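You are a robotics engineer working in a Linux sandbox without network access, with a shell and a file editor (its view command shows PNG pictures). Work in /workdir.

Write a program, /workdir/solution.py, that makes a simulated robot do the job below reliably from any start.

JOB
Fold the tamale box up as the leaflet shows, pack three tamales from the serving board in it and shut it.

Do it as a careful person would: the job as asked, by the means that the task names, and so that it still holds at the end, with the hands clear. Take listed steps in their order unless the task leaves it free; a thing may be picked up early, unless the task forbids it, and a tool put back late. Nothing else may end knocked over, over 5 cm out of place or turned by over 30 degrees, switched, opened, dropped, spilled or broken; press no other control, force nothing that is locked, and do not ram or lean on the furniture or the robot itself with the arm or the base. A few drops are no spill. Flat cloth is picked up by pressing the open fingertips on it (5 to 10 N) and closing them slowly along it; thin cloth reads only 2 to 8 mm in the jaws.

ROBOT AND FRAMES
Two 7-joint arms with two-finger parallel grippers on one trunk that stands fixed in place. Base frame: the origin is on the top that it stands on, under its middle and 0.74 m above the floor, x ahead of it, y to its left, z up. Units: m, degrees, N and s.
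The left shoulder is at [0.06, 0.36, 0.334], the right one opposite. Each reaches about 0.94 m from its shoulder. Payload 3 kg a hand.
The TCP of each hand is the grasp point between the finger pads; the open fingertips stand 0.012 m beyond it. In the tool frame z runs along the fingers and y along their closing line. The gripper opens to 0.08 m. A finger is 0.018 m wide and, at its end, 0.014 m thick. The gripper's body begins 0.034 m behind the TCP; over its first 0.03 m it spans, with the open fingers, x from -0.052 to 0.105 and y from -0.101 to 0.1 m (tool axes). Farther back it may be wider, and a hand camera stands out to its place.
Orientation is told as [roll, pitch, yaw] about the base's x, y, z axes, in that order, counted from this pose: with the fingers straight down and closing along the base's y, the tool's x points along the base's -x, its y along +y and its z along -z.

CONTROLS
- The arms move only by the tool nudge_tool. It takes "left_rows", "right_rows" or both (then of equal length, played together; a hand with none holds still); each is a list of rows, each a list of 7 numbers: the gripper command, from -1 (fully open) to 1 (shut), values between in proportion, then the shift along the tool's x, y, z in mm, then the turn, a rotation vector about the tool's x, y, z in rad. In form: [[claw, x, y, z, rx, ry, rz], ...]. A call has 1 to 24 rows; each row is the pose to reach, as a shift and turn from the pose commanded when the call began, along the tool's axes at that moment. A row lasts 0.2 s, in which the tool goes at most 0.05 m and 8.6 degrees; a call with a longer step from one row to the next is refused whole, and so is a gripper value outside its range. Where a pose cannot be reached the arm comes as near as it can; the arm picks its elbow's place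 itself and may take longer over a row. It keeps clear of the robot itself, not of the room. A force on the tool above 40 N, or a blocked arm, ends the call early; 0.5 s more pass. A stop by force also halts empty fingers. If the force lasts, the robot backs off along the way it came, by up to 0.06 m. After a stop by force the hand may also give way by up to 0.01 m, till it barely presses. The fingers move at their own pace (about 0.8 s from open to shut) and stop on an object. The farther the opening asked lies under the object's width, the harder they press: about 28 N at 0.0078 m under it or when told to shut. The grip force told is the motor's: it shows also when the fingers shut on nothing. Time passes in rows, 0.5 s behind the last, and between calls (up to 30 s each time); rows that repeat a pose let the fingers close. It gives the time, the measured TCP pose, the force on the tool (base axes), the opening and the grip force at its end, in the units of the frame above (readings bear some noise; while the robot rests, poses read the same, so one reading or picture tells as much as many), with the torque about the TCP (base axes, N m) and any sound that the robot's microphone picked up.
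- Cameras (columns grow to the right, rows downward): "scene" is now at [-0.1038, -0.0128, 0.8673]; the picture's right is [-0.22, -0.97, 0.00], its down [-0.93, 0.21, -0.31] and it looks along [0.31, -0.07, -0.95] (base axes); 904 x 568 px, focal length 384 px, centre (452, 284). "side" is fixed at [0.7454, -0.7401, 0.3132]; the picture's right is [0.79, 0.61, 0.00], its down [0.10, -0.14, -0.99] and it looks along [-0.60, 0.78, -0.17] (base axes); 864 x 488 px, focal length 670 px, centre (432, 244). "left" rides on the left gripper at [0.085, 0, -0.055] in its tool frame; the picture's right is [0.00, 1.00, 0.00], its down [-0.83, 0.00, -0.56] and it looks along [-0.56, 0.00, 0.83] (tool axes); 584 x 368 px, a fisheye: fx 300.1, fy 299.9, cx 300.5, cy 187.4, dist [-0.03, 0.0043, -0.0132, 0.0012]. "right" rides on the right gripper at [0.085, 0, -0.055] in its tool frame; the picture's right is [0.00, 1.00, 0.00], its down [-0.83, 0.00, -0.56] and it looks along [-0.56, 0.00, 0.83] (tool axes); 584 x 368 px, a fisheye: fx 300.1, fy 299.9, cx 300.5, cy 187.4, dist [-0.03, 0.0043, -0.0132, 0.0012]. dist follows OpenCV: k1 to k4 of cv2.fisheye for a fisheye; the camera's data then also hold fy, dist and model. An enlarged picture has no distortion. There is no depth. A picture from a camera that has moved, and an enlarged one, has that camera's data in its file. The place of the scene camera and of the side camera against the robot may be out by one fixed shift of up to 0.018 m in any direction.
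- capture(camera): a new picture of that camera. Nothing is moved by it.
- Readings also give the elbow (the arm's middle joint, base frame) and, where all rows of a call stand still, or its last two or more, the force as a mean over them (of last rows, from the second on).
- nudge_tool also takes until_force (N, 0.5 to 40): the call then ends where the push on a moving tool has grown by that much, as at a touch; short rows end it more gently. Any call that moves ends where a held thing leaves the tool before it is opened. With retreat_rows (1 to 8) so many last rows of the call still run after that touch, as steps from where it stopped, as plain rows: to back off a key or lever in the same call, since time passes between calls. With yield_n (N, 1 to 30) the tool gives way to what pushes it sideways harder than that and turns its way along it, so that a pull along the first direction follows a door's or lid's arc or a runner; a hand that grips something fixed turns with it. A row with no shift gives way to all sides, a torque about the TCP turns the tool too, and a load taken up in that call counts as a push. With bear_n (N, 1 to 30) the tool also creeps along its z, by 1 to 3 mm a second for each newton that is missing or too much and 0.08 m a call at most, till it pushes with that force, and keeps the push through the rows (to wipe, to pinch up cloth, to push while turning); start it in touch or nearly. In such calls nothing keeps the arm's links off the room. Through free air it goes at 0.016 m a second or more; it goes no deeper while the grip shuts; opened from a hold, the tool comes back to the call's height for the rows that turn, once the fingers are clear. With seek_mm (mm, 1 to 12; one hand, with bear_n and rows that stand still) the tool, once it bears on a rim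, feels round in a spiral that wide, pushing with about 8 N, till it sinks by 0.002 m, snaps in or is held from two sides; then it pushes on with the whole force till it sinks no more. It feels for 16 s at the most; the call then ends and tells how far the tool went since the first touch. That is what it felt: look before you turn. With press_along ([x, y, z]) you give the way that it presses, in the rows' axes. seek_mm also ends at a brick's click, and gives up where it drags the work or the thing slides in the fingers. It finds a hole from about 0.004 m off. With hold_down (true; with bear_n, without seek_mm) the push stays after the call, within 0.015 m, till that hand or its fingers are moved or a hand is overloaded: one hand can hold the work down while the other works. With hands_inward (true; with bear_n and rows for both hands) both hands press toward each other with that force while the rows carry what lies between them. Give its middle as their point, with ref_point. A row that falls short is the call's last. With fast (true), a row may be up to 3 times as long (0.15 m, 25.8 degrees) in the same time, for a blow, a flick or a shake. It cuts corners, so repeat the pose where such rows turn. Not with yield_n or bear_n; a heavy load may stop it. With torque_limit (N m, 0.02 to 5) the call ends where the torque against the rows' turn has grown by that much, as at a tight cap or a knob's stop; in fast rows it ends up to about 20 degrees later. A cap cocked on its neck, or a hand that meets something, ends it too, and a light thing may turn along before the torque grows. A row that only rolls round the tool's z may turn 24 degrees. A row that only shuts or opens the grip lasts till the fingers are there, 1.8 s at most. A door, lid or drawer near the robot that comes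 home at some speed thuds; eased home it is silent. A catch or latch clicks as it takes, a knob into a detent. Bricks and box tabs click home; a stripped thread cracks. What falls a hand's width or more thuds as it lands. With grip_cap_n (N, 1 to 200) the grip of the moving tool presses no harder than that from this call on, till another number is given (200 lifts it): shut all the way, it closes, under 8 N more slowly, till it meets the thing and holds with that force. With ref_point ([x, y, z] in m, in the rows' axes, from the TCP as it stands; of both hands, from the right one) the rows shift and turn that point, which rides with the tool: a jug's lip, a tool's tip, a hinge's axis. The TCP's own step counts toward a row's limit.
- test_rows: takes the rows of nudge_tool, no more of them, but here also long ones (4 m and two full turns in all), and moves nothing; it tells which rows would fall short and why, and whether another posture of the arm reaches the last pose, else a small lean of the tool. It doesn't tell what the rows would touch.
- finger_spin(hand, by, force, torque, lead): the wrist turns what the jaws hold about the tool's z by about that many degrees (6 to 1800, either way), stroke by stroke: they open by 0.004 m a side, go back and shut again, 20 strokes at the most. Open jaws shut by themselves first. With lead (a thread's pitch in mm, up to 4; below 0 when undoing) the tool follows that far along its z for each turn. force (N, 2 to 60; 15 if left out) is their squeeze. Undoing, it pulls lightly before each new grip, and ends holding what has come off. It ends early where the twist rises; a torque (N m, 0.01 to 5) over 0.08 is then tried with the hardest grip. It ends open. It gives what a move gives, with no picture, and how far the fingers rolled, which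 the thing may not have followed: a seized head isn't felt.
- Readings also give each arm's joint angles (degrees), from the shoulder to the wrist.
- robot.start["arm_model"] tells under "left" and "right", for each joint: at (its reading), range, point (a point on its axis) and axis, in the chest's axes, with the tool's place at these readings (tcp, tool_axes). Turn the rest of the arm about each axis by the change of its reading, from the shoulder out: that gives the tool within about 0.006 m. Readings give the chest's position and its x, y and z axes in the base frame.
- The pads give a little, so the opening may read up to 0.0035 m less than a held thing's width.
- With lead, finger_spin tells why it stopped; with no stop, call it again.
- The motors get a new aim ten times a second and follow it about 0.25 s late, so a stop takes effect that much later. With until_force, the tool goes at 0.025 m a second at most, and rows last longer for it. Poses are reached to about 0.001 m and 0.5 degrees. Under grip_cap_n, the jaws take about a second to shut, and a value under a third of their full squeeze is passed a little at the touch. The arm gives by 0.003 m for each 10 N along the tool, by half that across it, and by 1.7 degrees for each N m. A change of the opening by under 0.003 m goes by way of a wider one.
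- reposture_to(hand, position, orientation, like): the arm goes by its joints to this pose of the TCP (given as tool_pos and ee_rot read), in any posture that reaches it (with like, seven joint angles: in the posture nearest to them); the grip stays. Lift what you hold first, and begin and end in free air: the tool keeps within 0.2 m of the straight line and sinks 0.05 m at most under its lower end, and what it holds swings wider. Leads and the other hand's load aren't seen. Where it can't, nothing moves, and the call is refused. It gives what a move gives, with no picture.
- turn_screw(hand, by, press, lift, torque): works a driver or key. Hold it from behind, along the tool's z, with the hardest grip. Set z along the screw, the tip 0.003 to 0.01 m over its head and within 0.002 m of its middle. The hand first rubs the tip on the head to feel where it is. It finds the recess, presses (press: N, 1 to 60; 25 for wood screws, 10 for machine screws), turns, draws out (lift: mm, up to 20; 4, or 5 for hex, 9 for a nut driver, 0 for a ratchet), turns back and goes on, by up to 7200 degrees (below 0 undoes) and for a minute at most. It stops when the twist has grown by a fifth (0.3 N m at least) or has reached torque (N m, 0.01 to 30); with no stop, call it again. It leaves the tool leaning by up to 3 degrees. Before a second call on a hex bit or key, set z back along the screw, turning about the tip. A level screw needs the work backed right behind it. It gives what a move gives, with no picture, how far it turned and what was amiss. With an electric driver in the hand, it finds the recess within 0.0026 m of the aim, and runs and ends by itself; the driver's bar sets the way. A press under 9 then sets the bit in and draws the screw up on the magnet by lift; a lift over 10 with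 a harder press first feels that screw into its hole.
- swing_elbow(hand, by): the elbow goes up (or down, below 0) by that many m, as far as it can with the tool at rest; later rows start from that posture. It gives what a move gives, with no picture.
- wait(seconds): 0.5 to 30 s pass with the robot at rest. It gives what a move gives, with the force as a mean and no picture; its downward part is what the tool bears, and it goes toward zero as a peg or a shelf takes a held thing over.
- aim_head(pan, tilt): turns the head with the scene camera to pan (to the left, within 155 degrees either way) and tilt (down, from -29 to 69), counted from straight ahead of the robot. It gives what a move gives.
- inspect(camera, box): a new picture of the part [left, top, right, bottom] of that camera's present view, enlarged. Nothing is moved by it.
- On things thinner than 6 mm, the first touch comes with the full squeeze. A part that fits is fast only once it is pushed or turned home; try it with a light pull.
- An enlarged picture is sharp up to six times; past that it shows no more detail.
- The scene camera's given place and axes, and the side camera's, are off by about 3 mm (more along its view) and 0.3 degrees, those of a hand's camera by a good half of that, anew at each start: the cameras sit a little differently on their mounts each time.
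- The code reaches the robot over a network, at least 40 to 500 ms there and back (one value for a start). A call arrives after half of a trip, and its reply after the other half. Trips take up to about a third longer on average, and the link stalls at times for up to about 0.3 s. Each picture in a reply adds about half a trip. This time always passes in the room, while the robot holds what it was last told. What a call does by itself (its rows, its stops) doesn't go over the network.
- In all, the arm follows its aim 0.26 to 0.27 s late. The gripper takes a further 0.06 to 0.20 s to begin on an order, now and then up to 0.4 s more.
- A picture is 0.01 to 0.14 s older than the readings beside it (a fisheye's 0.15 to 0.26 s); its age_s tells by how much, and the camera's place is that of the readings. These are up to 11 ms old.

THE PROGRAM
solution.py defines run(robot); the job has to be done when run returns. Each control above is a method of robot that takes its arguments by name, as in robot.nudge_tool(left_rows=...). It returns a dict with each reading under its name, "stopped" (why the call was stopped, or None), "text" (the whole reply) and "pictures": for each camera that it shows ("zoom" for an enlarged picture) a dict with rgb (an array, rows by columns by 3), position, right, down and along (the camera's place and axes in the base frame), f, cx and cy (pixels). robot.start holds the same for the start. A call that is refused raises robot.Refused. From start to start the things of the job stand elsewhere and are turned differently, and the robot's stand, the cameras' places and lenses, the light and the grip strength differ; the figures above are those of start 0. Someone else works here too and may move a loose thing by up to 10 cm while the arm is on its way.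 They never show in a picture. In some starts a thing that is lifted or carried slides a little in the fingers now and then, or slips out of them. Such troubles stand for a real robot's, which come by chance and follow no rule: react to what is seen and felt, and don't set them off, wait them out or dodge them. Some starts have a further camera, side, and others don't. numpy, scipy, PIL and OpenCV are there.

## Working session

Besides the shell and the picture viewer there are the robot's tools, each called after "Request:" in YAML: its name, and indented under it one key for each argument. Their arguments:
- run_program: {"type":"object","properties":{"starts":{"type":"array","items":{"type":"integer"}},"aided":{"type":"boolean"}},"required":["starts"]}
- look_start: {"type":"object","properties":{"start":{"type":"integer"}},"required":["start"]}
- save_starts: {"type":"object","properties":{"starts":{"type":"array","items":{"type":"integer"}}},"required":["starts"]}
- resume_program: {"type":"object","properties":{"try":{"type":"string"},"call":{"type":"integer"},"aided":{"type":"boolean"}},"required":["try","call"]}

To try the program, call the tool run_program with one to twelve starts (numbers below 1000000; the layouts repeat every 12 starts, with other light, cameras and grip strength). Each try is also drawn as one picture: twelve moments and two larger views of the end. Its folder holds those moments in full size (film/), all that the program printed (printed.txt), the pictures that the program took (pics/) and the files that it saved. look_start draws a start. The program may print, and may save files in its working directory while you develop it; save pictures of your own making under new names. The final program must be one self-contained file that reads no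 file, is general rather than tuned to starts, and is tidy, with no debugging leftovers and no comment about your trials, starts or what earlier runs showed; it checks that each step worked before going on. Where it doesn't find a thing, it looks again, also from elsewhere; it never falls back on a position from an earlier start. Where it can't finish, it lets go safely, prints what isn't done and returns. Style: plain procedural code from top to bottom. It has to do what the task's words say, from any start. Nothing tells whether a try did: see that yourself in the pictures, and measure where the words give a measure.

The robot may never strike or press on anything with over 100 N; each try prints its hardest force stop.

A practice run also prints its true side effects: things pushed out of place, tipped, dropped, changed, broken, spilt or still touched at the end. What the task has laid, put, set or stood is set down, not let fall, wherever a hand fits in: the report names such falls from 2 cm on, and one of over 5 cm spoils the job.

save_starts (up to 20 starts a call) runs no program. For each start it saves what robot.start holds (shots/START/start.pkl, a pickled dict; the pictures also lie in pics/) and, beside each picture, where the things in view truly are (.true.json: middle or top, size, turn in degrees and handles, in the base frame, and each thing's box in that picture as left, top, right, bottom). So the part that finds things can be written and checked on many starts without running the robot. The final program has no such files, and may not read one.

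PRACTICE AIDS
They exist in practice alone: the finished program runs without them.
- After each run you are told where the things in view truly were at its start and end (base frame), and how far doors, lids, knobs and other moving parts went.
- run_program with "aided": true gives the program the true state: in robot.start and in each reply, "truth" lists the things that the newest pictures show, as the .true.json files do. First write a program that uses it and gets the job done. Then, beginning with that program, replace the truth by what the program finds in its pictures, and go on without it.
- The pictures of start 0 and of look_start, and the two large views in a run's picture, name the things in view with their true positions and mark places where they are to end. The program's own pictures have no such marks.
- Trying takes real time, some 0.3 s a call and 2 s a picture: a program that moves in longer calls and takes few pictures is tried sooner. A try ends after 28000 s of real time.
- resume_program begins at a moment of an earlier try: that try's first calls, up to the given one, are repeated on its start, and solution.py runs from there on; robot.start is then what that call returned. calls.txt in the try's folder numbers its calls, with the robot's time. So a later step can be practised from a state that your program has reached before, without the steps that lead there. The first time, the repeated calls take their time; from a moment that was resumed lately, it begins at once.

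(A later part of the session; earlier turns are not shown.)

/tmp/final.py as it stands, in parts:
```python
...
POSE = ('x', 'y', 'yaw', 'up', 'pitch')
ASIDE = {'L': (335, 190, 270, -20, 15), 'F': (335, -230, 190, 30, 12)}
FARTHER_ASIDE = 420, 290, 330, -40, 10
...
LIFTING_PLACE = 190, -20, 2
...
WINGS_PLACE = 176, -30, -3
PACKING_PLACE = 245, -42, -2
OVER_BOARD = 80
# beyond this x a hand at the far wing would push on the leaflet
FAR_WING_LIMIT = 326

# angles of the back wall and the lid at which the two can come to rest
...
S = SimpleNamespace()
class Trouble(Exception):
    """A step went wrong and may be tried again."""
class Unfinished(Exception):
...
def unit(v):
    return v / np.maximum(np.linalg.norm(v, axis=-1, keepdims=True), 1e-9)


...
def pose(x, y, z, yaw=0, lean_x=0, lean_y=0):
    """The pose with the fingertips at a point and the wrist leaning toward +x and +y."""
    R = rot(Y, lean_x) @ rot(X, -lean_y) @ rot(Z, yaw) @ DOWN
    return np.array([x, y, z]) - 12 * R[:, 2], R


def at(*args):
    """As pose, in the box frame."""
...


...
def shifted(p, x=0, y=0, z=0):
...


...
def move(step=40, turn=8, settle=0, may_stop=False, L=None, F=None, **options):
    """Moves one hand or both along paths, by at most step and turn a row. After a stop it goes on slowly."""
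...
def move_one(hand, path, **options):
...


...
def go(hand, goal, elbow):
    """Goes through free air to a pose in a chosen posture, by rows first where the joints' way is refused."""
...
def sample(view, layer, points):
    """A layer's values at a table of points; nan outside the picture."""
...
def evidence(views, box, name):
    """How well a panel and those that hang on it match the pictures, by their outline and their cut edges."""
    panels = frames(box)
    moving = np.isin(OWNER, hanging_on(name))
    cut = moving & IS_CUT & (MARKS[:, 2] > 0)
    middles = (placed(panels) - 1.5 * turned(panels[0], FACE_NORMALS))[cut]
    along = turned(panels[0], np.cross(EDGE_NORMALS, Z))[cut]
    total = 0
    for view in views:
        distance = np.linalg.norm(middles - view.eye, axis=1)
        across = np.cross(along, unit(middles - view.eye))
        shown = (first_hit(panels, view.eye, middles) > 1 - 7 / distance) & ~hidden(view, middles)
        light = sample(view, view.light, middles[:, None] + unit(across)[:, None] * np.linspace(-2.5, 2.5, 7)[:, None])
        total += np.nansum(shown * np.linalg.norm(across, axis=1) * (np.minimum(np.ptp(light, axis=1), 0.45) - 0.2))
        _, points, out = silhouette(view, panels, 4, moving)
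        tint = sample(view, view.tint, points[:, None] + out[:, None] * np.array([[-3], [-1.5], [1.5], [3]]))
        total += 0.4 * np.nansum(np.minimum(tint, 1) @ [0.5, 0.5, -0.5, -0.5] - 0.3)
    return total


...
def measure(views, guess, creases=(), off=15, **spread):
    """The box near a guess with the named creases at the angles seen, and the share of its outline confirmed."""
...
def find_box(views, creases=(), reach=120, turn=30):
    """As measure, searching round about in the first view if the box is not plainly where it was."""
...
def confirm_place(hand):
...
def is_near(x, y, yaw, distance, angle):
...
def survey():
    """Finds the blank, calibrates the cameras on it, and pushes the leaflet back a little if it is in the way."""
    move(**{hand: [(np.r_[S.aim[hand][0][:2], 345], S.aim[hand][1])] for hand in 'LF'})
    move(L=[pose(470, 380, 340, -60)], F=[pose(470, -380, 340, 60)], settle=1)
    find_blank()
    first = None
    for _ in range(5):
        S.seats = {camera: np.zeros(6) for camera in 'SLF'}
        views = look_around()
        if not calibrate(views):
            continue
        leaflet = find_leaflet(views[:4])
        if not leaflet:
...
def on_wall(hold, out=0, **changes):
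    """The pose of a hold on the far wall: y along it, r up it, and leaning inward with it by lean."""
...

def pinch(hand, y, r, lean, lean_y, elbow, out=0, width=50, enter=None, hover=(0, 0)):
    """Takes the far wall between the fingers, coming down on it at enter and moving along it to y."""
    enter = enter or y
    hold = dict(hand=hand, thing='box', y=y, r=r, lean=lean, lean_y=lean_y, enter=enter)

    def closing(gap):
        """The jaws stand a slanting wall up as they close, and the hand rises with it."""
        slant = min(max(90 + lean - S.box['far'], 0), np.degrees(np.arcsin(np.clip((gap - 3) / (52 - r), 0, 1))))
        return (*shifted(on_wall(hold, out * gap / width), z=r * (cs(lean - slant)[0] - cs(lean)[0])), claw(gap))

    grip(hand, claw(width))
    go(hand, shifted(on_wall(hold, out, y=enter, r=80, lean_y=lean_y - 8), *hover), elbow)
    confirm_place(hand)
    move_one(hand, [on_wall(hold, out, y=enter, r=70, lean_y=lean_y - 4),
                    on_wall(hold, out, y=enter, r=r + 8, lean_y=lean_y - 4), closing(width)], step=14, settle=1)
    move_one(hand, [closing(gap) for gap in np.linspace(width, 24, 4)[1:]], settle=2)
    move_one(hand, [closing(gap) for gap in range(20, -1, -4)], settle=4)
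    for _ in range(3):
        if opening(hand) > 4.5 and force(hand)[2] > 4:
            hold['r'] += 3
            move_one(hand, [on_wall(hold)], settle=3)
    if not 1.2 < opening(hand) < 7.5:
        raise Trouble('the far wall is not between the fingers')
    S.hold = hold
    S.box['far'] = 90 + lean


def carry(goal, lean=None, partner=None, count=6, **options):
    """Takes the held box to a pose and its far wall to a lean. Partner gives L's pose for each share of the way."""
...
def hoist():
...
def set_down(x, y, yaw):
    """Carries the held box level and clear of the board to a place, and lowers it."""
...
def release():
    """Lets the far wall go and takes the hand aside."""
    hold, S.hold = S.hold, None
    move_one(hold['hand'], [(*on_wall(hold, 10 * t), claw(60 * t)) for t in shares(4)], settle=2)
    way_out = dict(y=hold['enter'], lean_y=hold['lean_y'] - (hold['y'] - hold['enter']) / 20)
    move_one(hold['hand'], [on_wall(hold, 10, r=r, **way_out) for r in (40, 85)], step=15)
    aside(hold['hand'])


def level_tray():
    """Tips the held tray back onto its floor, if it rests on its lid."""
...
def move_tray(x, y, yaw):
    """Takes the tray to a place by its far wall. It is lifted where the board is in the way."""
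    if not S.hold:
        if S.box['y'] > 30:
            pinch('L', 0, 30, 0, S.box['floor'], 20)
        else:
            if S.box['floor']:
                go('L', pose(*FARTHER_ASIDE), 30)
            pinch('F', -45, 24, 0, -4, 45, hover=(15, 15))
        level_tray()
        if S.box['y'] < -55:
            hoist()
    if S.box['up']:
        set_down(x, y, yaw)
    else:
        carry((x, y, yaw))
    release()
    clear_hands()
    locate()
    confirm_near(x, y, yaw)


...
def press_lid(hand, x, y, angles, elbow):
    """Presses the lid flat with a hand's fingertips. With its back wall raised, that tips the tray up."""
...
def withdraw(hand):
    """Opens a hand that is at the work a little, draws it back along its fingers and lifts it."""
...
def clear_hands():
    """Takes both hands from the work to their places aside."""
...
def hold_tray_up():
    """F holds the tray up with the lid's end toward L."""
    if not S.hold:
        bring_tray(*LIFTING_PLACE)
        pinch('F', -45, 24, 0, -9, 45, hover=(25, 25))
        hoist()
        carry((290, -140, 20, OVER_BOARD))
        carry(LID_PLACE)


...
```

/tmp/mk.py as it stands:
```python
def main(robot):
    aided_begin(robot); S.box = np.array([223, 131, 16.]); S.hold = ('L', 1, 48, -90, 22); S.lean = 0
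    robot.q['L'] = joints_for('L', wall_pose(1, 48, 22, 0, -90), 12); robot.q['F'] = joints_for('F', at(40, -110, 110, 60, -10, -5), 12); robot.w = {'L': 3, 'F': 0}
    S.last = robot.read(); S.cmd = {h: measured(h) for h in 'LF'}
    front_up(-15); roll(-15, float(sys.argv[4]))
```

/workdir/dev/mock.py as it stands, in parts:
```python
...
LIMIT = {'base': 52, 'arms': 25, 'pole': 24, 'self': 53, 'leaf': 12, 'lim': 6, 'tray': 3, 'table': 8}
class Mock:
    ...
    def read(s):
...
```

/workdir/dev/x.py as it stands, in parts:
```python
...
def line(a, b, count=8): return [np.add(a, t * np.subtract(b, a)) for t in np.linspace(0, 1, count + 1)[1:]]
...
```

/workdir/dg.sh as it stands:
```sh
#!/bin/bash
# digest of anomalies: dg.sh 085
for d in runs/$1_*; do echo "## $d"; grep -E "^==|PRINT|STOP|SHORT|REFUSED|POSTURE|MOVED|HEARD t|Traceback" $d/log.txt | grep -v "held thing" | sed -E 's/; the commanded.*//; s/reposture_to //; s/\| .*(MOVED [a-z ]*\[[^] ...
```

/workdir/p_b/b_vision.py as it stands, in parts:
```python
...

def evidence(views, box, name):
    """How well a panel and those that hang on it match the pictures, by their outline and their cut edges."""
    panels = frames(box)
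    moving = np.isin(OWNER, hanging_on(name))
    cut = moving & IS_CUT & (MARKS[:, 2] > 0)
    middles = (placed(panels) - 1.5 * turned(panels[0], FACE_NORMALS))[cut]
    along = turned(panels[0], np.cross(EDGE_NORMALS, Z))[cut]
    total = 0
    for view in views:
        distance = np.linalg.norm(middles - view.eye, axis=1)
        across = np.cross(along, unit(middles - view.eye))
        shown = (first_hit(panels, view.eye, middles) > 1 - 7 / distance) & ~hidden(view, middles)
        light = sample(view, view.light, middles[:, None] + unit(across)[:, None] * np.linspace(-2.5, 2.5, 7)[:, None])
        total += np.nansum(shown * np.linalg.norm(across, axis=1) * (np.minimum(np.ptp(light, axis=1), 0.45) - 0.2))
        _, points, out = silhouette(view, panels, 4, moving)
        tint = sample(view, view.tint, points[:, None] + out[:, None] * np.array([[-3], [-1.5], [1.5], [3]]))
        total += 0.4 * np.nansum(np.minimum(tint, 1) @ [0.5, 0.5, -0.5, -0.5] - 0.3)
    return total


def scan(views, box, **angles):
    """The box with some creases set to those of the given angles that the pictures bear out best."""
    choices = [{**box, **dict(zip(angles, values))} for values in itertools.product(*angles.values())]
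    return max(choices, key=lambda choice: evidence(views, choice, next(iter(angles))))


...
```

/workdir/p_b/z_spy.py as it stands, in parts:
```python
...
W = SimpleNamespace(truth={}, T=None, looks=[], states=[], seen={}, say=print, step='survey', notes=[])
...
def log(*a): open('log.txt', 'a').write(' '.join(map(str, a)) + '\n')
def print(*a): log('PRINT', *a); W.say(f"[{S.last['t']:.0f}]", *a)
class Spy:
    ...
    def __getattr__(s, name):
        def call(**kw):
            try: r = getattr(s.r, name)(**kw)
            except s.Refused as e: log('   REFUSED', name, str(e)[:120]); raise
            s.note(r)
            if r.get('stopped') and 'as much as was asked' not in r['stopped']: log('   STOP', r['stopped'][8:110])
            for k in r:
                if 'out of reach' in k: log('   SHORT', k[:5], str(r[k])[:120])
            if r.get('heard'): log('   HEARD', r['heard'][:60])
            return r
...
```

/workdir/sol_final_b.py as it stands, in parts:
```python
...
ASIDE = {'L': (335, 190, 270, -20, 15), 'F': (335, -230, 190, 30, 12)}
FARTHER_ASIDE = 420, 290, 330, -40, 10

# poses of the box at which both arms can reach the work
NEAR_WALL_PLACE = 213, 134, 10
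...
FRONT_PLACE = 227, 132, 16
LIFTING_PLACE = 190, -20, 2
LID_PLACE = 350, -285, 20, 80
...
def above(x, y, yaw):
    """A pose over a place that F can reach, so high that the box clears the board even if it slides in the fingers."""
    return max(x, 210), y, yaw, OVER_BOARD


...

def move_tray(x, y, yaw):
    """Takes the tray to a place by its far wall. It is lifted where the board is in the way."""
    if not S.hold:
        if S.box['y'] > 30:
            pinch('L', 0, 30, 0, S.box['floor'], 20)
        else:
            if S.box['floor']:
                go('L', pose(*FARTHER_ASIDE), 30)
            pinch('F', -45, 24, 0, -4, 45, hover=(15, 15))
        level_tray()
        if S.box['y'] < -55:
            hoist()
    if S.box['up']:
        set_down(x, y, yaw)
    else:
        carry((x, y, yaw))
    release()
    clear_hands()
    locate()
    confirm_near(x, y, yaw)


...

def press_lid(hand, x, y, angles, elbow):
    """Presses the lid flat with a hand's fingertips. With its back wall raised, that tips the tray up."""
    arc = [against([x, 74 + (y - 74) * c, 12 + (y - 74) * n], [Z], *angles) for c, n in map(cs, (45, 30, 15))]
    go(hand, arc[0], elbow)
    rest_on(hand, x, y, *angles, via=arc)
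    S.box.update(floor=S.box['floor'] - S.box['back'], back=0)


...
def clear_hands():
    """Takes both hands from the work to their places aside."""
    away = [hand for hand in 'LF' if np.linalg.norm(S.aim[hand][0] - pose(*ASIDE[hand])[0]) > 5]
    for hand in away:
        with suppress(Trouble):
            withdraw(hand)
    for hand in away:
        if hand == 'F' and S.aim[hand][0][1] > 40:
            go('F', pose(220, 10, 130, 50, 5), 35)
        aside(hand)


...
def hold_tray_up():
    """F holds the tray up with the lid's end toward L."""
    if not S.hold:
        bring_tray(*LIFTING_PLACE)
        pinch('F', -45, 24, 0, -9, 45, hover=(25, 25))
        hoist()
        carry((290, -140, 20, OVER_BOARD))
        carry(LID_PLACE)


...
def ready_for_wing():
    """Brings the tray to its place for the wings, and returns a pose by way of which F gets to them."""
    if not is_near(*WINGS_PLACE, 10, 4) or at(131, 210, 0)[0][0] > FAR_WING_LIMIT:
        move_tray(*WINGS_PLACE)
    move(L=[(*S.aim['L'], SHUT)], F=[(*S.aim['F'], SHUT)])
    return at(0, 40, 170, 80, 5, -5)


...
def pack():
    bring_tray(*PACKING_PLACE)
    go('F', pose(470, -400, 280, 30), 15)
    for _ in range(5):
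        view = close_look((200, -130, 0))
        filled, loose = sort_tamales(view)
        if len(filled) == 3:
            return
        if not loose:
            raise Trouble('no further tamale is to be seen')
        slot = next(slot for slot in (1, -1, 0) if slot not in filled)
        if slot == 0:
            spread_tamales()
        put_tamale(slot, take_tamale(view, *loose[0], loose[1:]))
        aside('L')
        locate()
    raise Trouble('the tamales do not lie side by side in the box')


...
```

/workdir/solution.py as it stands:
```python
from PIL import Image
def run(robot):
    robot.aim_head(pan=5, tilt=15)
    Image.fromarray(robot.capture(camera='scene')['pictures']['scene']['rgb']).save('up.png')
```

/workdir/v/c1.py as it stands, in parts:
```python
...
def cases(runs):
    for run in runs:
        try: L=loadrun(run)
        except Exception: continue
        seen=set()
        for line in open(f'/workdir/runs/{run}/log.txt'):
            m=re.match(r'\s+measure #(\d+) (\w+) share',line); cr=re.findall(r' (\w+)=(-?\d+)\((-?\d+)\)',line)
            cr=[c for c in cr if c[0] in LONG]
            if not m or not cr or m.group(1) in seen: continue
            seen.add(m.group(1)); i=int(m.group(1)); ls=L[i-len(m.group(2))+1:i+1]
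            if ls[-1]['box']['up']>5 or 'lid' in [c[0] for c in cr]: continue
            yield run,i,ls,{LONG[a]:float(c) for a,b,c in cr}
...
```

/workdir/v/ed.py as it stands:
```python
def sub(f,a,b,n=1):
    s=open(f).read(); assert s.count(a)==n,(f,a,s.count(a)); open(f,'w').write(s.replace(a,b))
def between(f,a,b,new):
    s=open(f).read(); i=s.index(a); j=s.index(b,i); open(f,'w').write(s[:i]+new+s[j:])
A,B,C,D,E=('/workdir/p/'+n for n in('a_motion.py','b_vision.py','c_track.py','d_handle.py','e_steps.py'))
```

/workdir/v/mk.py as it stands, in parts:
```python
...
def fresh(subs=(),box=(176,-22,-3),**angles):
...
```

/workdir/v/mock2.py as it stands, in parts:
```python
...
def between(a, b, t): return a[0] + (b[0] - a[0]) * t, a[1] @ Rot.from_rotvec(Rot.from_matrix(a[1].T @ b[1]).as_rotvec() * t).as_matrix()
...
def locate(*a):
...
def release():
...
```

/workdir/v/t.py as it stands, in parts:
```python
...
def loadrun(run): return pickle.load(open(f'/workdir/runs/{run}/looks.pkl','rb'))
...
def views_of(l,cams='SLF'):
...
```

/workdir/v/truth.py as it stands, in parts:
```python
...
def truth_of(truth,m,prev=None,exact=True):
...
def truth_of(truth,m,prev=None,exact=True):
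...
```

```bash
cd /workdir; export OMP_NUM_THREADS=1; cat > v/o6.py <<'E'
exec(open('/workdir/v/mk.py').read())
TR=dict(far=90,near=90,front=90,rim=86,inner=94,back=28,flap=60)
def w(robot):
    d=robot.worst; robot.worst={}
    return ' '.join(f"{k}={v[0]:.0f}" for k,v in d.items() if k[1:] in('self','lim','pole','leaf') and v[0]<mock.LIMIT.get(k[1:])+3)
for box in ((190,-20,2),(176,-30,-3),(182,-37,-6),(153,-24,-4),(153,-60,-10),(200,-70,0),(245,-42,-2),(150,20,0),(270,20,0)):
    print(box)
    for name,a,k in (('F-45,-9',('F',-45,24,0,-9,45),dict(hover=(25,25))),('F-45,-4',('F',-45,24,0,-4,45),dict(hover=(15,15))),('F0,5',('F',0,24,0,5,45),{}),('F10,10',('F',10,24,0,10,45),{}),('L',('L',0,30,0,0,20),{})):
        g,r=fresh(box=box,**TR)
        try: g['pinch'](*a,**k); s=w(r); g['carry']((176,-30,-3)); t=w(r); g['release'](); print('   ',name,'|',s,'|',t,'|',w(r))
        except Exception as e: print('   ',name,e)
E
time python3 v/o6.py
```

```text
(190, -20, 2)
    F-45,-9 |  |  | Fself=40
    F-45,-4 |  |  | Fself=49
    F0,5 |  |  | 
    F10,10 |  |  | 
    L |  |  | 
(176, -30, -3)
    F-45,-9 | Fself=41 |  | Fself=40
    F-45,-4 | Fself=47 |  | Fself=49
    F0,5 |  |  | 
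    F10,10 |  |  | 
    L |  |  | 
(182, -37, -6)
    F-45,-9 | Fself=35 |  | Fself=40
    F-45,-4 | Fself=41 |  | Fself=49
    F0,5 |  |  | 
    F10,10 |  |  | 
    L |  |  | 
(153, -24, -4)
    F-45,-9 | Fself=33 |  | Fself=40
    F-45,-4 | Fself=39 |  | Fself=49
    F0,5 |  |  | 
    F10,10 |  |  | 
    L |  |  | 
(153, -60, -10)
    F-45,-9 | Fself=2 Flim=4 | Fself=47 | Fself=40
    F-45,-4 | Fself=5 Flim=6 | Fself=44 | Fself=49
    F0,5 | Fself=40 |  | 
    F10,10 |  |  | 
    L |  |  | 
(200, -70, 0)
    F-45,-9 | Fself=33 |  | Fself=40
    F-45,-4 | Fself=40 |  | Fself=49
    F0,5 |  |  | 
    F10,10 |  |  | 
    L |  |  | 
(245, -42, -2)
    F-45,-9 |  |  | Fself=40
    F-45,-4 |  |  | Fself=49
    F0,5 | Fleaf=-19 | Fleaf=-15 | 
    F10,10 | Fleaf=-21 | Fleaf=-16 | 
    L | Lleaf=-13 | Lleaf=-10 | 
(150, 20, 0)
    F-45,-9 |  |  | Fself=39
    F-45,-4 |  |  | Fself=49
    F0,5 |  |  | 
    F10,10 |  |  | 
    L |  |  | 
(270, 20, 0)
    F-45,-9 | Fleaf=-42 | Fleaf=-22 | Fself=39
    F-45,-4 | Fleaf=-42 | Fleaf=-35 | Fself=49
    F0,5 | Fleaf=-42 | Fleaf=-35 | 
    F10,10 | Fleaf=-42 | Fleaf=-36 | 
    L | Lleaf=-39 | Lleaf=-32 | 
real	0m15.226s
user	0m15.063s
sys	0m0.116s
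```

```bash
cd /workdir; export OMP_NUM_THREADS=1; python3 - <<'E'
exec(open('v/ed.py').read())
sub(B,"""        light = sample(view, view.light, middles[:, None] + unit(across)[:, None] * np.linspace(-2.5, 2.5, 7)[:, None])
        total += np.nansum(shown * np.linalg.norm(across, axis=1) * (np.minimum(np.ptp(light, axis=1), 0.45) - 0.2))
""","""        line = middles[:, None] + unit(across)[:, None] * np.linspace(-2.5, 2.5, 7)[:, None]
        on_outline = np.ptp(sample(view, view.tint, line[:, ::6]), axis=1) > 0.5
        contrast = np.minimum(np.ptp(sample(view, view.light, line), axis=1), 0.45) - 0.2
        total += np.nansum((shown & ~on_outline) * np.linalg.norm(across, axis=1) * contrast)
""")
sub(C,"""    move(**{hand: [(np.r_[S.aim[hand][0][:2], 345], S.aim[hand][1])] for hand in 'LF'})
    move(L=[pose(470, 380, 340, -60)], F=[pose(470, -380, 340, 60)], settle=1)
""","""    move(**{hand: [pose(*S.aim[hand][0][:2], UNDER_SHELF)] for hand in 'LF'}, step=20)
    move(**{hand: [pose(470, 380 * side, z, -60 * side) for z in (UNDER_SHELF, 340)]
            for hand, side in zip('LF', (1, -1))}, settle=1)
""")
sub(A,"""OVER_BOARD = 80
""","""OVER_BOARD = 80
# with its fingertips at this height a hand passes over the leaflet and under the wall shelf
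UNDER_SHELF = 293
""")
sub(D,"""out=0, width=50, enter=None, hover=(0, 0)):""","""out=0, width=50, enter=None):""")
sub(D,"""    go(hand, shifted(on_wall(hold, out, y=enter, r=80, lean_y=lean_y - 8), *hover), elbow)
    confirm_place(hand)
    move_one(hand, [on_wall(hold, out, y=enter, r=70, lean_y=lean_y - 4),
                    on_wall(hold, out, y=enter, r=r + 8, lean_y=lean_y - 4), closing(width)], step=14, settle=1)
""","""    go(hand, over_wall(hold, out, 80), elbow)
    confirm_place(hand)
    move_one(hand, [over_wall(hold, out, r + 8), closing(width)], step=12, settle=1)
""")
sub(D,"""def pinch(""",'''def over_wall(hold, out, r):
    """A pose on the way into or out of a hold. The higher it is, the more the wrist leans away from its shoulder."""
    return on_wall(hold, out, y=hold['enter'], r=r, lean_y=hold['lean_y'] + r / (-10 if hold['hand'] == 'L' else 7))


def pinch(''')
sub(D,"""    enter = enter or y
    hold = dict(hand=hand, thing='box', y=y, r=r, lean=lean, lean_y=lean_y, enter=enter)""","""    hold = dict(hand=hand, thing='box', y=y, r=r, lean=lean, lean_y=lean_y, enter=enter or y)""")
sub(D,"""    way_out = dict(y=hold['enter'], lean_y=hold['lean_y'] - (hold['y'] - hold['enter']) / 20)
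    move_one(hold['hand'], [on_wall(hold, 10, r=r, **way_out) for r in (40, 85)], step=15)
""","""    move_one(hold['hand'], [over_wall(hold, 10, r) for r in (40, 85)], step=15)
""")
sub(E,", hover=(25, 25))",")")
sub(D,", hover=(15, 15))",")")
sub('/workdir/v/o6.py',"dict(hover=(25,25))","{}"); sub('/workdir/v/o6.py',"dict(hover=(15,15))","{}")
sub('/workdir/v/o6.py',"('F0,5',('F',0,24,0,5,45),{})","('F-45,-4,e30',('F',-45,24,0,-4,30),{}),('F-45,-4,e58',('F',-45,24,0,-4,58),{})")
sub('/workdir/v/o6.py',"(150,20,0),(270,20,0)","(150,20,0),(150,-45,-8),(200,-110,-5),(130,-110,-10)")
sub('/workdir/v/o6.py',"+3)","+10)")
E
cat p/[a-e]_*.py > /tmp/final.py; python3 v/u1.py | grep -v "0:0\."; python3 v/o6.py; ls runs/*/looks.pkl | tr '\n' ' ' | sed 's/runs.//g; s/.looks.pkl//g'
```

```text
158 421 0.86 {'x': 185, 'y': -30, 'yaw': -3, 'floor': -30, 'back': 0, 'near_wing': 96}
   -6:-9 -2:-9 2:-9 6:-9 10:-9 14:-8 18:-8 22:-8 26:-8 30:-8 34:-8 38:-8 42:-8 46:-8 50:-7 54:-7 58:-6 62:-6 66:-6 70:-4 74:3 78:7 82:6 86:6 90:5 94:8 98:11 102:11 106:6 110:6 114:5 118:5 122:4 126:4
158 445 0.87 {'x': 184, 'y': -31, 'yaw': -3, 'floor': -30, 'back': 0, 'near_wing': 105}
   -6:-9 -2:-9 2:-9 6:-9 10:-9 14:-9 18:-8 22:-8 26:-8 30:-8 34:-8 38:-8 42:-8 46:-8 50:-7 54:-7 58:-6 62:-6 66:-6 70:-4 74:3 78:7 82:6 86:5 90:5 94:6 98:10 102:11 106:10 110:6 114:5 118:5 122:4 126:4
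156 407 0.84 {'x': 188, 'y': -29, 'yaw': -3, 'floor': -25, 'back': 0, 'far_wing': 2}
   -6:-2 -2:3 2:4 6:3 10:1 14:-0 18:-2 22:-3 26:-3 30:-3 34:-3 38:-2 42:-2 46:-2 50:-2 54:-4 58:-7 62:-8 66:-8 70:-7 74:-7 78:-7 82:-7 86:-7 90:-6 94:-5 98:-4 102:-4 106:-3 110:-3 114:-5 118:-5 122:-6 126:-6
160 370 0.98 {'x': 175, 'y': -48, 'yaw': -3, 'floor': -29, 'back': 0, 'near_wing': 96}
   -6:-9 -2:-9 2:-9 6:-8 10:-8 14:-8 18:-8 22:-8 26:-8 30:-8 34:-8 38:-8 42:-8 46:-8 50:-7 54:-7 58:-6 62:-6 66:-5 70:-3 74:2 78:7 82:7 86:7 90:8 94:12 98:12 102:6 106:5 110:5 114:4 118:4 122:4 126:4
(190, -20, 2)
    F-45,-9 | Flim=12 |  | Flim=12
    F-45,-4 | Flim=12 |  | Flim=12
    F-45,-4,e30 | Flim=12 |  | Flim=12
    F-45,-4,e58 | Flim=12 |  | Flim=12
    F10,10 | Flim=12 |  | Flim=12
    L |  |  | 
(176, -30, -3)
    F-45,-9 | Fself=59 Flim=12 |  | Flim=12
    F-45,-4 | Flim=12 |  | Flim=12
    F-45,-4,e30 | Flim=12 |  | Flim=12
    F-45,-4,e58 | Flim=12 |  | Flim=12
    F10,10 | Flim=12 |  | Flim=12
    L |  |  | 
(182, -37, -6)
    F-45,-9 | Fself=53 Flim=12 |  | Flim=12
    F-45,-4 | Flim=12 |  | Flim=12
    F-45,-4,e30 | Flim=12 |  | Flim=12
    F-45,-4,e58 | Flim=12 |  | Flim=12
    F10,10 | Flim=12 |  | Flim=12
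    L |  |  | 
(153, -24, -4)
    F-45,-9 | Fself=51 Flim=12 | Flim=16 | Flim=12
    F-45,-4 | Fself=62 Flim=12 |  | Flim=12
    F-45,-4,e30 | Fself=62 Flim=12 |  | Flim=12
    F-45,-4,e58 | Flim=12 |  | Flim=12
    F10,10 | Flim=12 |  | Flim=12
    L |  |  | 
(153, -60, -10)
    F-45,-9 | Fself=16 Flim=8 | Fself=47 Flim=11 | Flim=12
    F-45,-4 | Fself=27 Flim=10 | Fself=44 Flim=12 | Flim=12
    F-45,-4,e30 | Fself=26 Flim=8 | Fself=52 Flim=12 | Flim=12
    F-45,-4,e58 | Fself=28 Flim=10 | Fself=41 Flim=11 | Flim=12
    F10,10 | Flim=12 |  | Flim=12
    L |  |  | 
(200, -70, 0)
    F-45,-9 | Fself=49 Flim=12 | Flim=16 | Flim=12
    F-45,-4 | Fself=60 Flim=12 |  | Flim=12
    F-45,-4,e30 | Fself=59 Flim=12 |  | Flim=12
    F-45,-4,e58 | Fself=60 Flim=12 |  | Flim=12
    F10,10 | Fleaf=21 Flim=12 |  | Flim=12
    L |  |  | 
(245, -42, -2)
    F-45,-9 | Flim=12 |  | Flim=12
    F-45,-4 | Flim=12 |  | Flim=12
    F-45,-4,e30 | Flim=12 |  | Flim=12
    F-45,-4,e58 | Flim=12 |  | Flim=12
    F10,10 | Fleaf=-21 Flim=12 | Fleaf=-16 | Flim=12
    L | Lleaf=-13 | Lleaf=-10 | 
(150, 20, 0)
    F-45,-9 | Flim=12 |  | Flim=12
    F-45,-4 | Flim=12 |  | Flim=12
    F-45,-4,e30 | Flim=12 |  | Flim=12
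    F-45,-4,e58 | Flim=12 |  | Flim=12
    F10,10 | Flim=12 |  | Flim=12
    L |  |  | 
(150, -45, -8)
    F-45,-9 | Fself=28 Flim=10 | Fself=54 Flim=13 | Flim=12
    F-45,-4 | Fself=40 Flim=12 | Fself=52 Flim=13 | Flim=12
    F-45,-4,e30 | Fself=39 Flim=11 | Fself=59 Flim=14 | Flim=12
    F-45,-4,e58 | Fself=40 Flim=12 | Fself=49 Flim=13 | Flim=12
    F10,10 | Flim=12 |  | Flim=12
    L |  |  | 
(200, -110, -5)
    F-45,-9 | Fself=17 Flim=8 | Fself=44 Flim=11 | Flim=12
    F-45,-4 | Fself=28 Flim=10 | Fself=42 Flim=11 | Flim=12
    F-45,-4,e30 | Fself=26 Flim=9 | Fself=48 Flim=12 | Flim=12
    F-45,-4,e58 | Fself=29 Flim=10 | Fself=40 Flim=11 | Flim=12
    F10,10 | Flim=12 |  | Flim=12
    L |  |  | 
(130, -110, -10)
    F-45,-9 | Fself=-35 Flim=-2 | Fself=19 Flim=3 | Flim=12
    F-45,-4 | Fself=-22 Flim=1 | Fself=10 Flim=4 | Flim=12
    F-45,-4,e30 | Fself=-22 Flim=-1 | Fself=38 Flim=7 | Flim=12
    F-45,-4,e58 | Fself=-21 Flim=1 | Fself=6 Flim=3 | Flim=12
    F10,10 | Fself=52 Flim=12 | Fself=59 Flim=16 | Flim=12
    L |  |  | 
081_start0 081_start19 081_start2 081_start4 082_start12 082_start13 082_start14 082_start15 082_start16 082_start17 082_start18 082_start20 082_start21 082_start22 082_start23 082_start31 083_start12 083_start13 083_start14 083_start15 083_start16 083_start17 083_start18 083_start19 083_start20 083_start21 083_start22 083_start23 084_start17 085_start44 085_start46 086_start48 086_start59 087_start47 088_start82 089_start73 090_start80 095_start106 095_start122 097_start106 099_start106 102_start144 102_start155 
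```

```bash
cd /workdir; export OMP_NUM_THREADS=1; python3 - <<'E'
exec(open('v/ed.py').read())
between(D,"def move_tray(","def press_lid(",'''def move_tray(goal):
    """Takes the tray to a place by its far wall. It is lifted where the board is in the way.

    Only a hold near the front keeps the hand clear of the leaflet everywhere. Where F cannot get that hold,
    the tray is just fetched to the middle of the table.
    """
    if not S.hold:
        if S.box['y'] > 30:
            pinch('L', 0, 30, 0, S.box['floor'], 20)
            goal = WINGS_PLACE
        else:
            if S.box['floor']:
                go('L', pose(*FARTHER_ASIDE), 30)
            if np.linalg.norm(at(86.5, -45, 0)[0][:2] - F_SHOULDER) > 328:
                pinch('F', -45, 24, 0, -4, 45)
            else:
                pinch('F', 10, 24, 0, 10 + S.box['floor'] / 2, 45)
                goal = WINGS_PLACE
        level_tray()
        if S.box['y'] < -55:
            hoist()
    if S.box['up']:
        set_down(*goal)
    else:
        carry(goal)
    release()
    clear_hands()
    locate()


def bring_tray(goal, is_ready=lambda: not S.box['floor']):
    """Moves the tray till it is seen at a place and is ready there: unless told otherwise, level."""
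    for _ in range(4):
        if not S.hold and is_near(*goal, 10, 4) and is_ready():
            return
        move_tray(goal)
    raise Trouble('the tray does not stay where it is put')


''')
sub(E,"bring_tray(*LIFTING_PLACE)","bring_tray(LIFTING_PLACE)")
sub(E,"bring_tray(*PACKING_PLACE)","bring_tray(PACKING_PLACE)",2)
sub(E,"""    if not is_near(*WINGS_PLACE, 10, 4) or at(131, 210, 0)[0][0] > FAR_WING_LIMIT:
        move_tray(*WINGS_PLACE)
""","""    bring_tray(WINGS_PLACE, lambda: at(131, 210, 0)[0][0] < FAR_WING_LIMIT)
""")
sub(A,"FARTHER_ASIDE = 420, 290, 330, -40, 10\n","FARTHER_ASIDE = 420, 290, 330, -40, 10\nF_SHOULDER = 60, -360\n")
sub(D,"""    away = [hand for hand in 'LF' if np.linalg.norm(S.aim[hand][0] - pose(*ASIDE[hand])[0]) > 5]
    for hand in away:
        with suppress(Trouble):
            withdraw(hand)
    for hand in away:
""","""    busy = [hand for hand, (p, _) in S.aim.items() if p[0] < 450 and np.linalg.norm(p - pose(*ASIDE[hand])[0]) > 5]
    for hand in busy:
        with suppress(Trouble):
            withdraw(hand)
    for hand in busy:
""")
sub('/workdir/p/z_spy.py',"""            if r.get('heard')""","""            for line in r['text'].split('\\n'):
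                key = re.sub(r'[-\\d.]+', '#', line.split(':')[0])
                if 'leant' in line: log('   LEANT', line[:120])
                elif key not in W.notes: W.notes.append(key); log('   NEWKEY', line[:160])
            if r.get('heard')""")
E
sed -i 's/PRINT|STOP/PRINT|LEANT|STOP/' dg.sh; ./mk.sh dev; python3 v/mock2.py 352 2>&1 | grep -v "wander\|roll_front:13[45]" | cut -c1-150 | grep -E "^==|pinch|release|move_tray|level|survey|set_down|clear|Trace|Error|Try|Stop"; head -30 v/t9.py
```

```text
1687 /tmp/final.py
== raise the far wall 77
== crease the far wall 149
== raise the near wall 175
== fold the far back ear in 247
pinch:977 Lleaf=0(hand)
pinch:978 Lleaf=2(hand)
pinch:979 Lleaf=4(hand)
release:1025 Lleaf=8(hand)
== fold the near back ear in 311
== fold the front ears in 358
== crease the front 425
== raise the front 451
== roll the front over 467
release:1025 Lleaf=8(hand)
release:1026 arms=14(l7/hand) Lleaf=9(hand)
release:1027 go arms=14(l7/hand)
== raise the back wall 525
== fold the flap 580
== raise the back wall again 612
== fold the near wing 641
set_down:1018 Fself=45(strip/l2)
set_down:1019 Fself=49(strip/l2)
== fold the far wing 739
== pack three tamales 815
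== shut the box 953
exec(open('/workdir/v/t.py').read())
ims=[]
for run in ('082_start16','082_start12'):
    L=loadrun(run); vs,b,T=calib(L)
    for i,l in enumerate(L):
        if l['tag']=='board':
            v=views_of(l,'S')[0]; print([(r1(1000*np.array(t['centre'][:2])*[1,l['m']]),t['yaw']) for t in l['truth'] if t['name']=='tamale'])
            ims+=[draw(v,None,700), cv2.resize(cv2.cvtColor(np.uint8(np.clip(-v.red/0.3*255,0,255)),cv2.COLOR_GRAY2BGR),(700,int(700*v.red.shape[0]/v.red.shape[1])))]
montage(ims,2)
```

```bash
cd /workdir; export OMP_NUM_THREADS=1; python3 - <<'E'
exec(open('v/ed.py').read())
sub(A,"LIFTING_PLACE = 190, -20, 2","LIFTING_PLACE = 190, -10, 2")
sub(D,"max(x, 210)","max(x, 220)")
E
./mk.sh dev; cat > v/t13.py <<'E'
exec(open('/workdir/v/t.py').read())
import ast
new=evidence; src=open('/workdir/p_b/b_vision.py').read(); exec(src[src.index('def evidence'):src.index('def scan')]); old=evidence
src=open('/workdir/p/e_steps.py').read(); LEAST={m[0]:eval(m[1]) for m in re.findall(r"\('([a-z ]+)', \w+, (dict\(.*?\)|\{\})\)",src)}
L=loadrun(sys.argv[1]); prev=None
for i,l in enumerate(L):
    least=LEAST.get(l['tag'])
    if 'S' not in l['pics'] or not least or any(l['box'][k]!=a+10 for k,a in least.items()): continue
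    n=1 if not l['hold'] else 2 if l['box']['up']<20 else 3
    for name,j,m in (('after',i,n),)+((('before',*prev),) if prev else ()):
        q=L[j]; S.seats=q['seats']; vs=[v for x in L[j:j+m] for v in views_of(x)]; T=truth_of(q['truth'],q['m'])
        out=[]
        for evidence in (old,new):
            S.box={**L[j+m if name=='before' else j]['box'],**{k:q['box'][k] for k in (*POSE,'floor','back')},**{k:a+10 for k,a in least.items()}}
            b=(measure(vs,S.box,list(least),4) if q['hold'] else find_box(vs,list(least)))[0]; out.append(b)
        print(l['tag'][:24],name,' '.join(f"{k}={out[0][k]:.0f}/{out[1][k]:.0f}({T[k]:.0f})" for k in least))
    prev=i,n
E
python3 v/t13.py 102_start144 > /tmp/a & python3 v/t13.py 099_start106 > /tmp/b; wait; cat /tmp/a /tmp/b
```

```text
1687 /tmp/final.py
raise the far wall after far=42/42(42)
crease the far wall after far=65/65(64)
crease the far wall before far=42/42(42)
raise the near wall after near=79/79(79) near_front_ear=-15/-15(-13) near_back_ear=-13/-13(-13)
raise the near wall before near=-24/-24(1) near_front_ear=-13/-13(0) near_back_ear=7/7(0)
fold the far back ear in after far=55/55(55) far_back_ear=89/89(89)
fold the far back ear in before far=63/63(63) far_back_ear=0/0(0)
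fold the near back ear i after near=66/66(66) near_back_ear=89/89(90)
fold the near back ear i before near=71/67(78) near_back_ear=-9/88(-13)
fold the front ears in after near=68/68(77) far_front_ear=70/70(66) near_front_ear=60/60(63)
fold the front ears in before near=66/66(66) far_front_ear=0/0(0) near_front_ear=-12/-12(-12)
crease the front after rim=35/35(35)
crease the front before rim=-1/-1(1)
raise the front after near=65/65(67) front=41/41(38)
raise the front before near=77/77(77) front=0/0(-0)
roll the front over after front=90/90(90)
roll the front over before front=42/42(38)
raise the back wall after back=31/31(32)
raise the back wall before back=0/0(0)
fold the flap after back=9/9(13) flap=64/64(60)
fold the flap before back=31/31(32) flap=3/3(0)
raise the back wall agai after back=110/110(30)
raise the back wall agai before back=10/10(13)
fold the near wing after near_wing=95/95(94)
fold the near wing before near_wing=58/58(0)
fold the far wing after far_wing=100/100(94)
fold the far wing before far_wing=-4/-4(1)
shut the box after back=87/87(88) lid=96/96(93)
shut the box before back=25/25(25) lid=-0/-0(-1)
raise the far wall after far=42/42(42)
crease the far wall after far=62/62(62)
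crease the far wall before far=42/42(42)
raise the near wall after near=79/79(79) near_front_ear=-17/-17(-16) near_back_ear=-15/-15(-16)
raise the near wall before near=-24/-24(0) near_front_ear=-14/-14(0) near_back_ear=7/5(0)
fold the far back ear in after far=39/39(39) far_back_ear=92/92(92)
fold the far back ear in before far=62/62(62) far_back_ear=0/0(0)
fold the far back ear in after far=42/42(43) far_back_ear=96/96(96)
fold the far back ear in before far=39/39(39) far_back_ear=92/92(92)
fold the far back ear in after far=37/37(39) far_back_ear=99/99(99)
fold the far back ear in before far=42/42(43) far_back_ear=96/96(96)
fold the far back ear in after far=38/38(39) far_back_ear=100/100(101)
fold the far back ear in before far=37/37(39) far_back_ear=99/99(99)
fold the far back ear in after far=37/38(39) far_back_ear=100/103(102)
fold the far back ear in before far=38/38(39) far_back_ear=100/100(101)
fold the far back ear in after far=37/38(39) far_back_ear=100/103(103)
fold the far back ear in before far=37/38(39) far_back_ear=100/103(102)
```

```bash
cd /workdir; export OMP_NUM_THREADS=1; python3 - <<'E'
exec(open('v/ed.py').read())
sub(B,"""        on_outline = np.ptp(sample(view, view.tint, line[:, ::6]), axis=1) > 0.5
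""","""        if name == 'near_wing':
            # seen edge-on it would lie along the lid's own outline, so contrast there tells nothing
            shown &= np.ptp(sample(view, view.tint, line[:, ::6]), axis=1) < 0.5
""")
sub(B,"(shown & ~on_outline) *","shown *")
E
./mk.sh dev; python3 v/u1.py | grep "{"; for r in 102_start144 102_start155 101_start146 101_start148; do awk '/== raise the back wall t/,/== fold the near wing/' runs/$r/log.txt | grep "measure.*back=" | sed -E 's/ +measure //; s/ SLF share=/ /; s/err \[.*\] //; s/ cpu.*//' | tr '\n' '|'; echo; echo; done
```

```text
1689 /tmp/final.py
158 421 0.86 {'x': 185, 'y': -30, 'yaw': -3, 'floor': -30, 'back': 0, 'near_wing': 96}
158 445 0.87 {'x': 184, 'y': -31, 'yaw': -3, 'floor': -30, 'back': 0, 'near_wing': 105}
156 407 0.84 {'x': 188, 'y': -29, 'yaw': -3, 'floor': -25, 'back': 0, 'far_wing': 2}
160 370 0.98 {'x': 175, 'y': -48, 'yaw': -3, 'floor': -29, 'back': 0, 'near_wing': 96}
#54 0.56 back=32(32)|#54 0.56 back=32(32)|#54 0.56 back=32(32)|#54 0.56 back=32(32)|#54 0.56 back=32(32)|#57 0.59 back=33(32)|#57 0.58 back=33(32)|#57 0.59 back=33(32)|#57 0.58 back=33(32)|#57 0.59 back=33(32)|#60 0.49 back=14(13) flap=60(60)|#60 0.49 back=14(13) flap=60(60)|#60 0.49 back=14(13) flap=60(60)|#60 0.49 back=14(13) flap=60(60)|#60 0.49 back=14(13) flap=60(60)|#66 0.57 back=31(30)|#66 0.57 back=31(30)|#66 0.57 back=31(30)|#66 0.26 back=44(30)|#66 0.57 back=31(30)|

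#51 0.56 back=33(32)|#51 0.56 back=33(32)|#51 0.56 back=33(32)|#51 0.39 back=76(32)|#51 0.56 back=33(32)|#54 0.65 back=33(32)|#54 0.44 back=44(32)|#54 0.65 back=33(32)|#54 0.65 back=33(32)|#54 0.65 back=33(32)|#57 0.49 back=13(12) flap=60(61)|#57 0.49 back=13(12) flap=60(61)|#57 0.49 back=13(12) flap=60(61)|#57 0.49 back=13(12) flap=60(61)|#57 0.24 back=113(12) flap=59(61)|#63 0.57 back=28(27)|#63 0.57 back=28(27)|#63 0.57 back=28(27)|#63 0.26 back=109(27)|#63 0.57 back=28(27)|

#57 0.67 back=33(33)|#57 0.67 back=33(33)|#57 0.67 back=33(33)|#57 0.35 back=51(33)|#57 0.67 back=33(33)|#60 0.74 back=33(33)|#60 0.74 back=33(33)|#60 0.74 back=33(33)|#60 0.74 back=33(33)|#60 0.74 back=33(33)|#63 0.66 back=7(7) flap=65(66)|#63 0.66 back=7(7) flap=65(66)|#63 0.66 back=7(7) flap=65(66)|#63 0.66 back=7(7) flap=65(66)|#63 0.66 back=7(7) flap=65(66)|#69 0.71 back=33(33)|#69 0.71 back=33(33)|#69 0.71 back=33(33)|#69 0.71 back=33(33)|#69 0.71 back=33(33)|

#54 0.71 back=32(33)|#54 0.71 back=32(33)|#54 0.71 back=32(33)|#54 0.53 back=122(33)|#54 0.71 back=32(33)|#57 0.74 back=34(33)|#57 0.74 back=34(33)|#57 0.74 back=34(33)|#57 0.31 back=45(33)|#57 0.74 back=34(33)|#60 0.66 back=13(13) flap=63(63)|#60 0.66 back=13(13) flap=63(63)|#60 0.66 back=13(13) flap=63(63)|#60 0.66 back=13(13) flap=63(63)|#60 0.66 back=13(13) flap=63(63)|#66 0.77 back=32(31)|#66 0.77 back=32(31)|#66 0.77 back=32(31)|#66 0.77 back=32(31)|#66 0.77 back=32(31)|
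```

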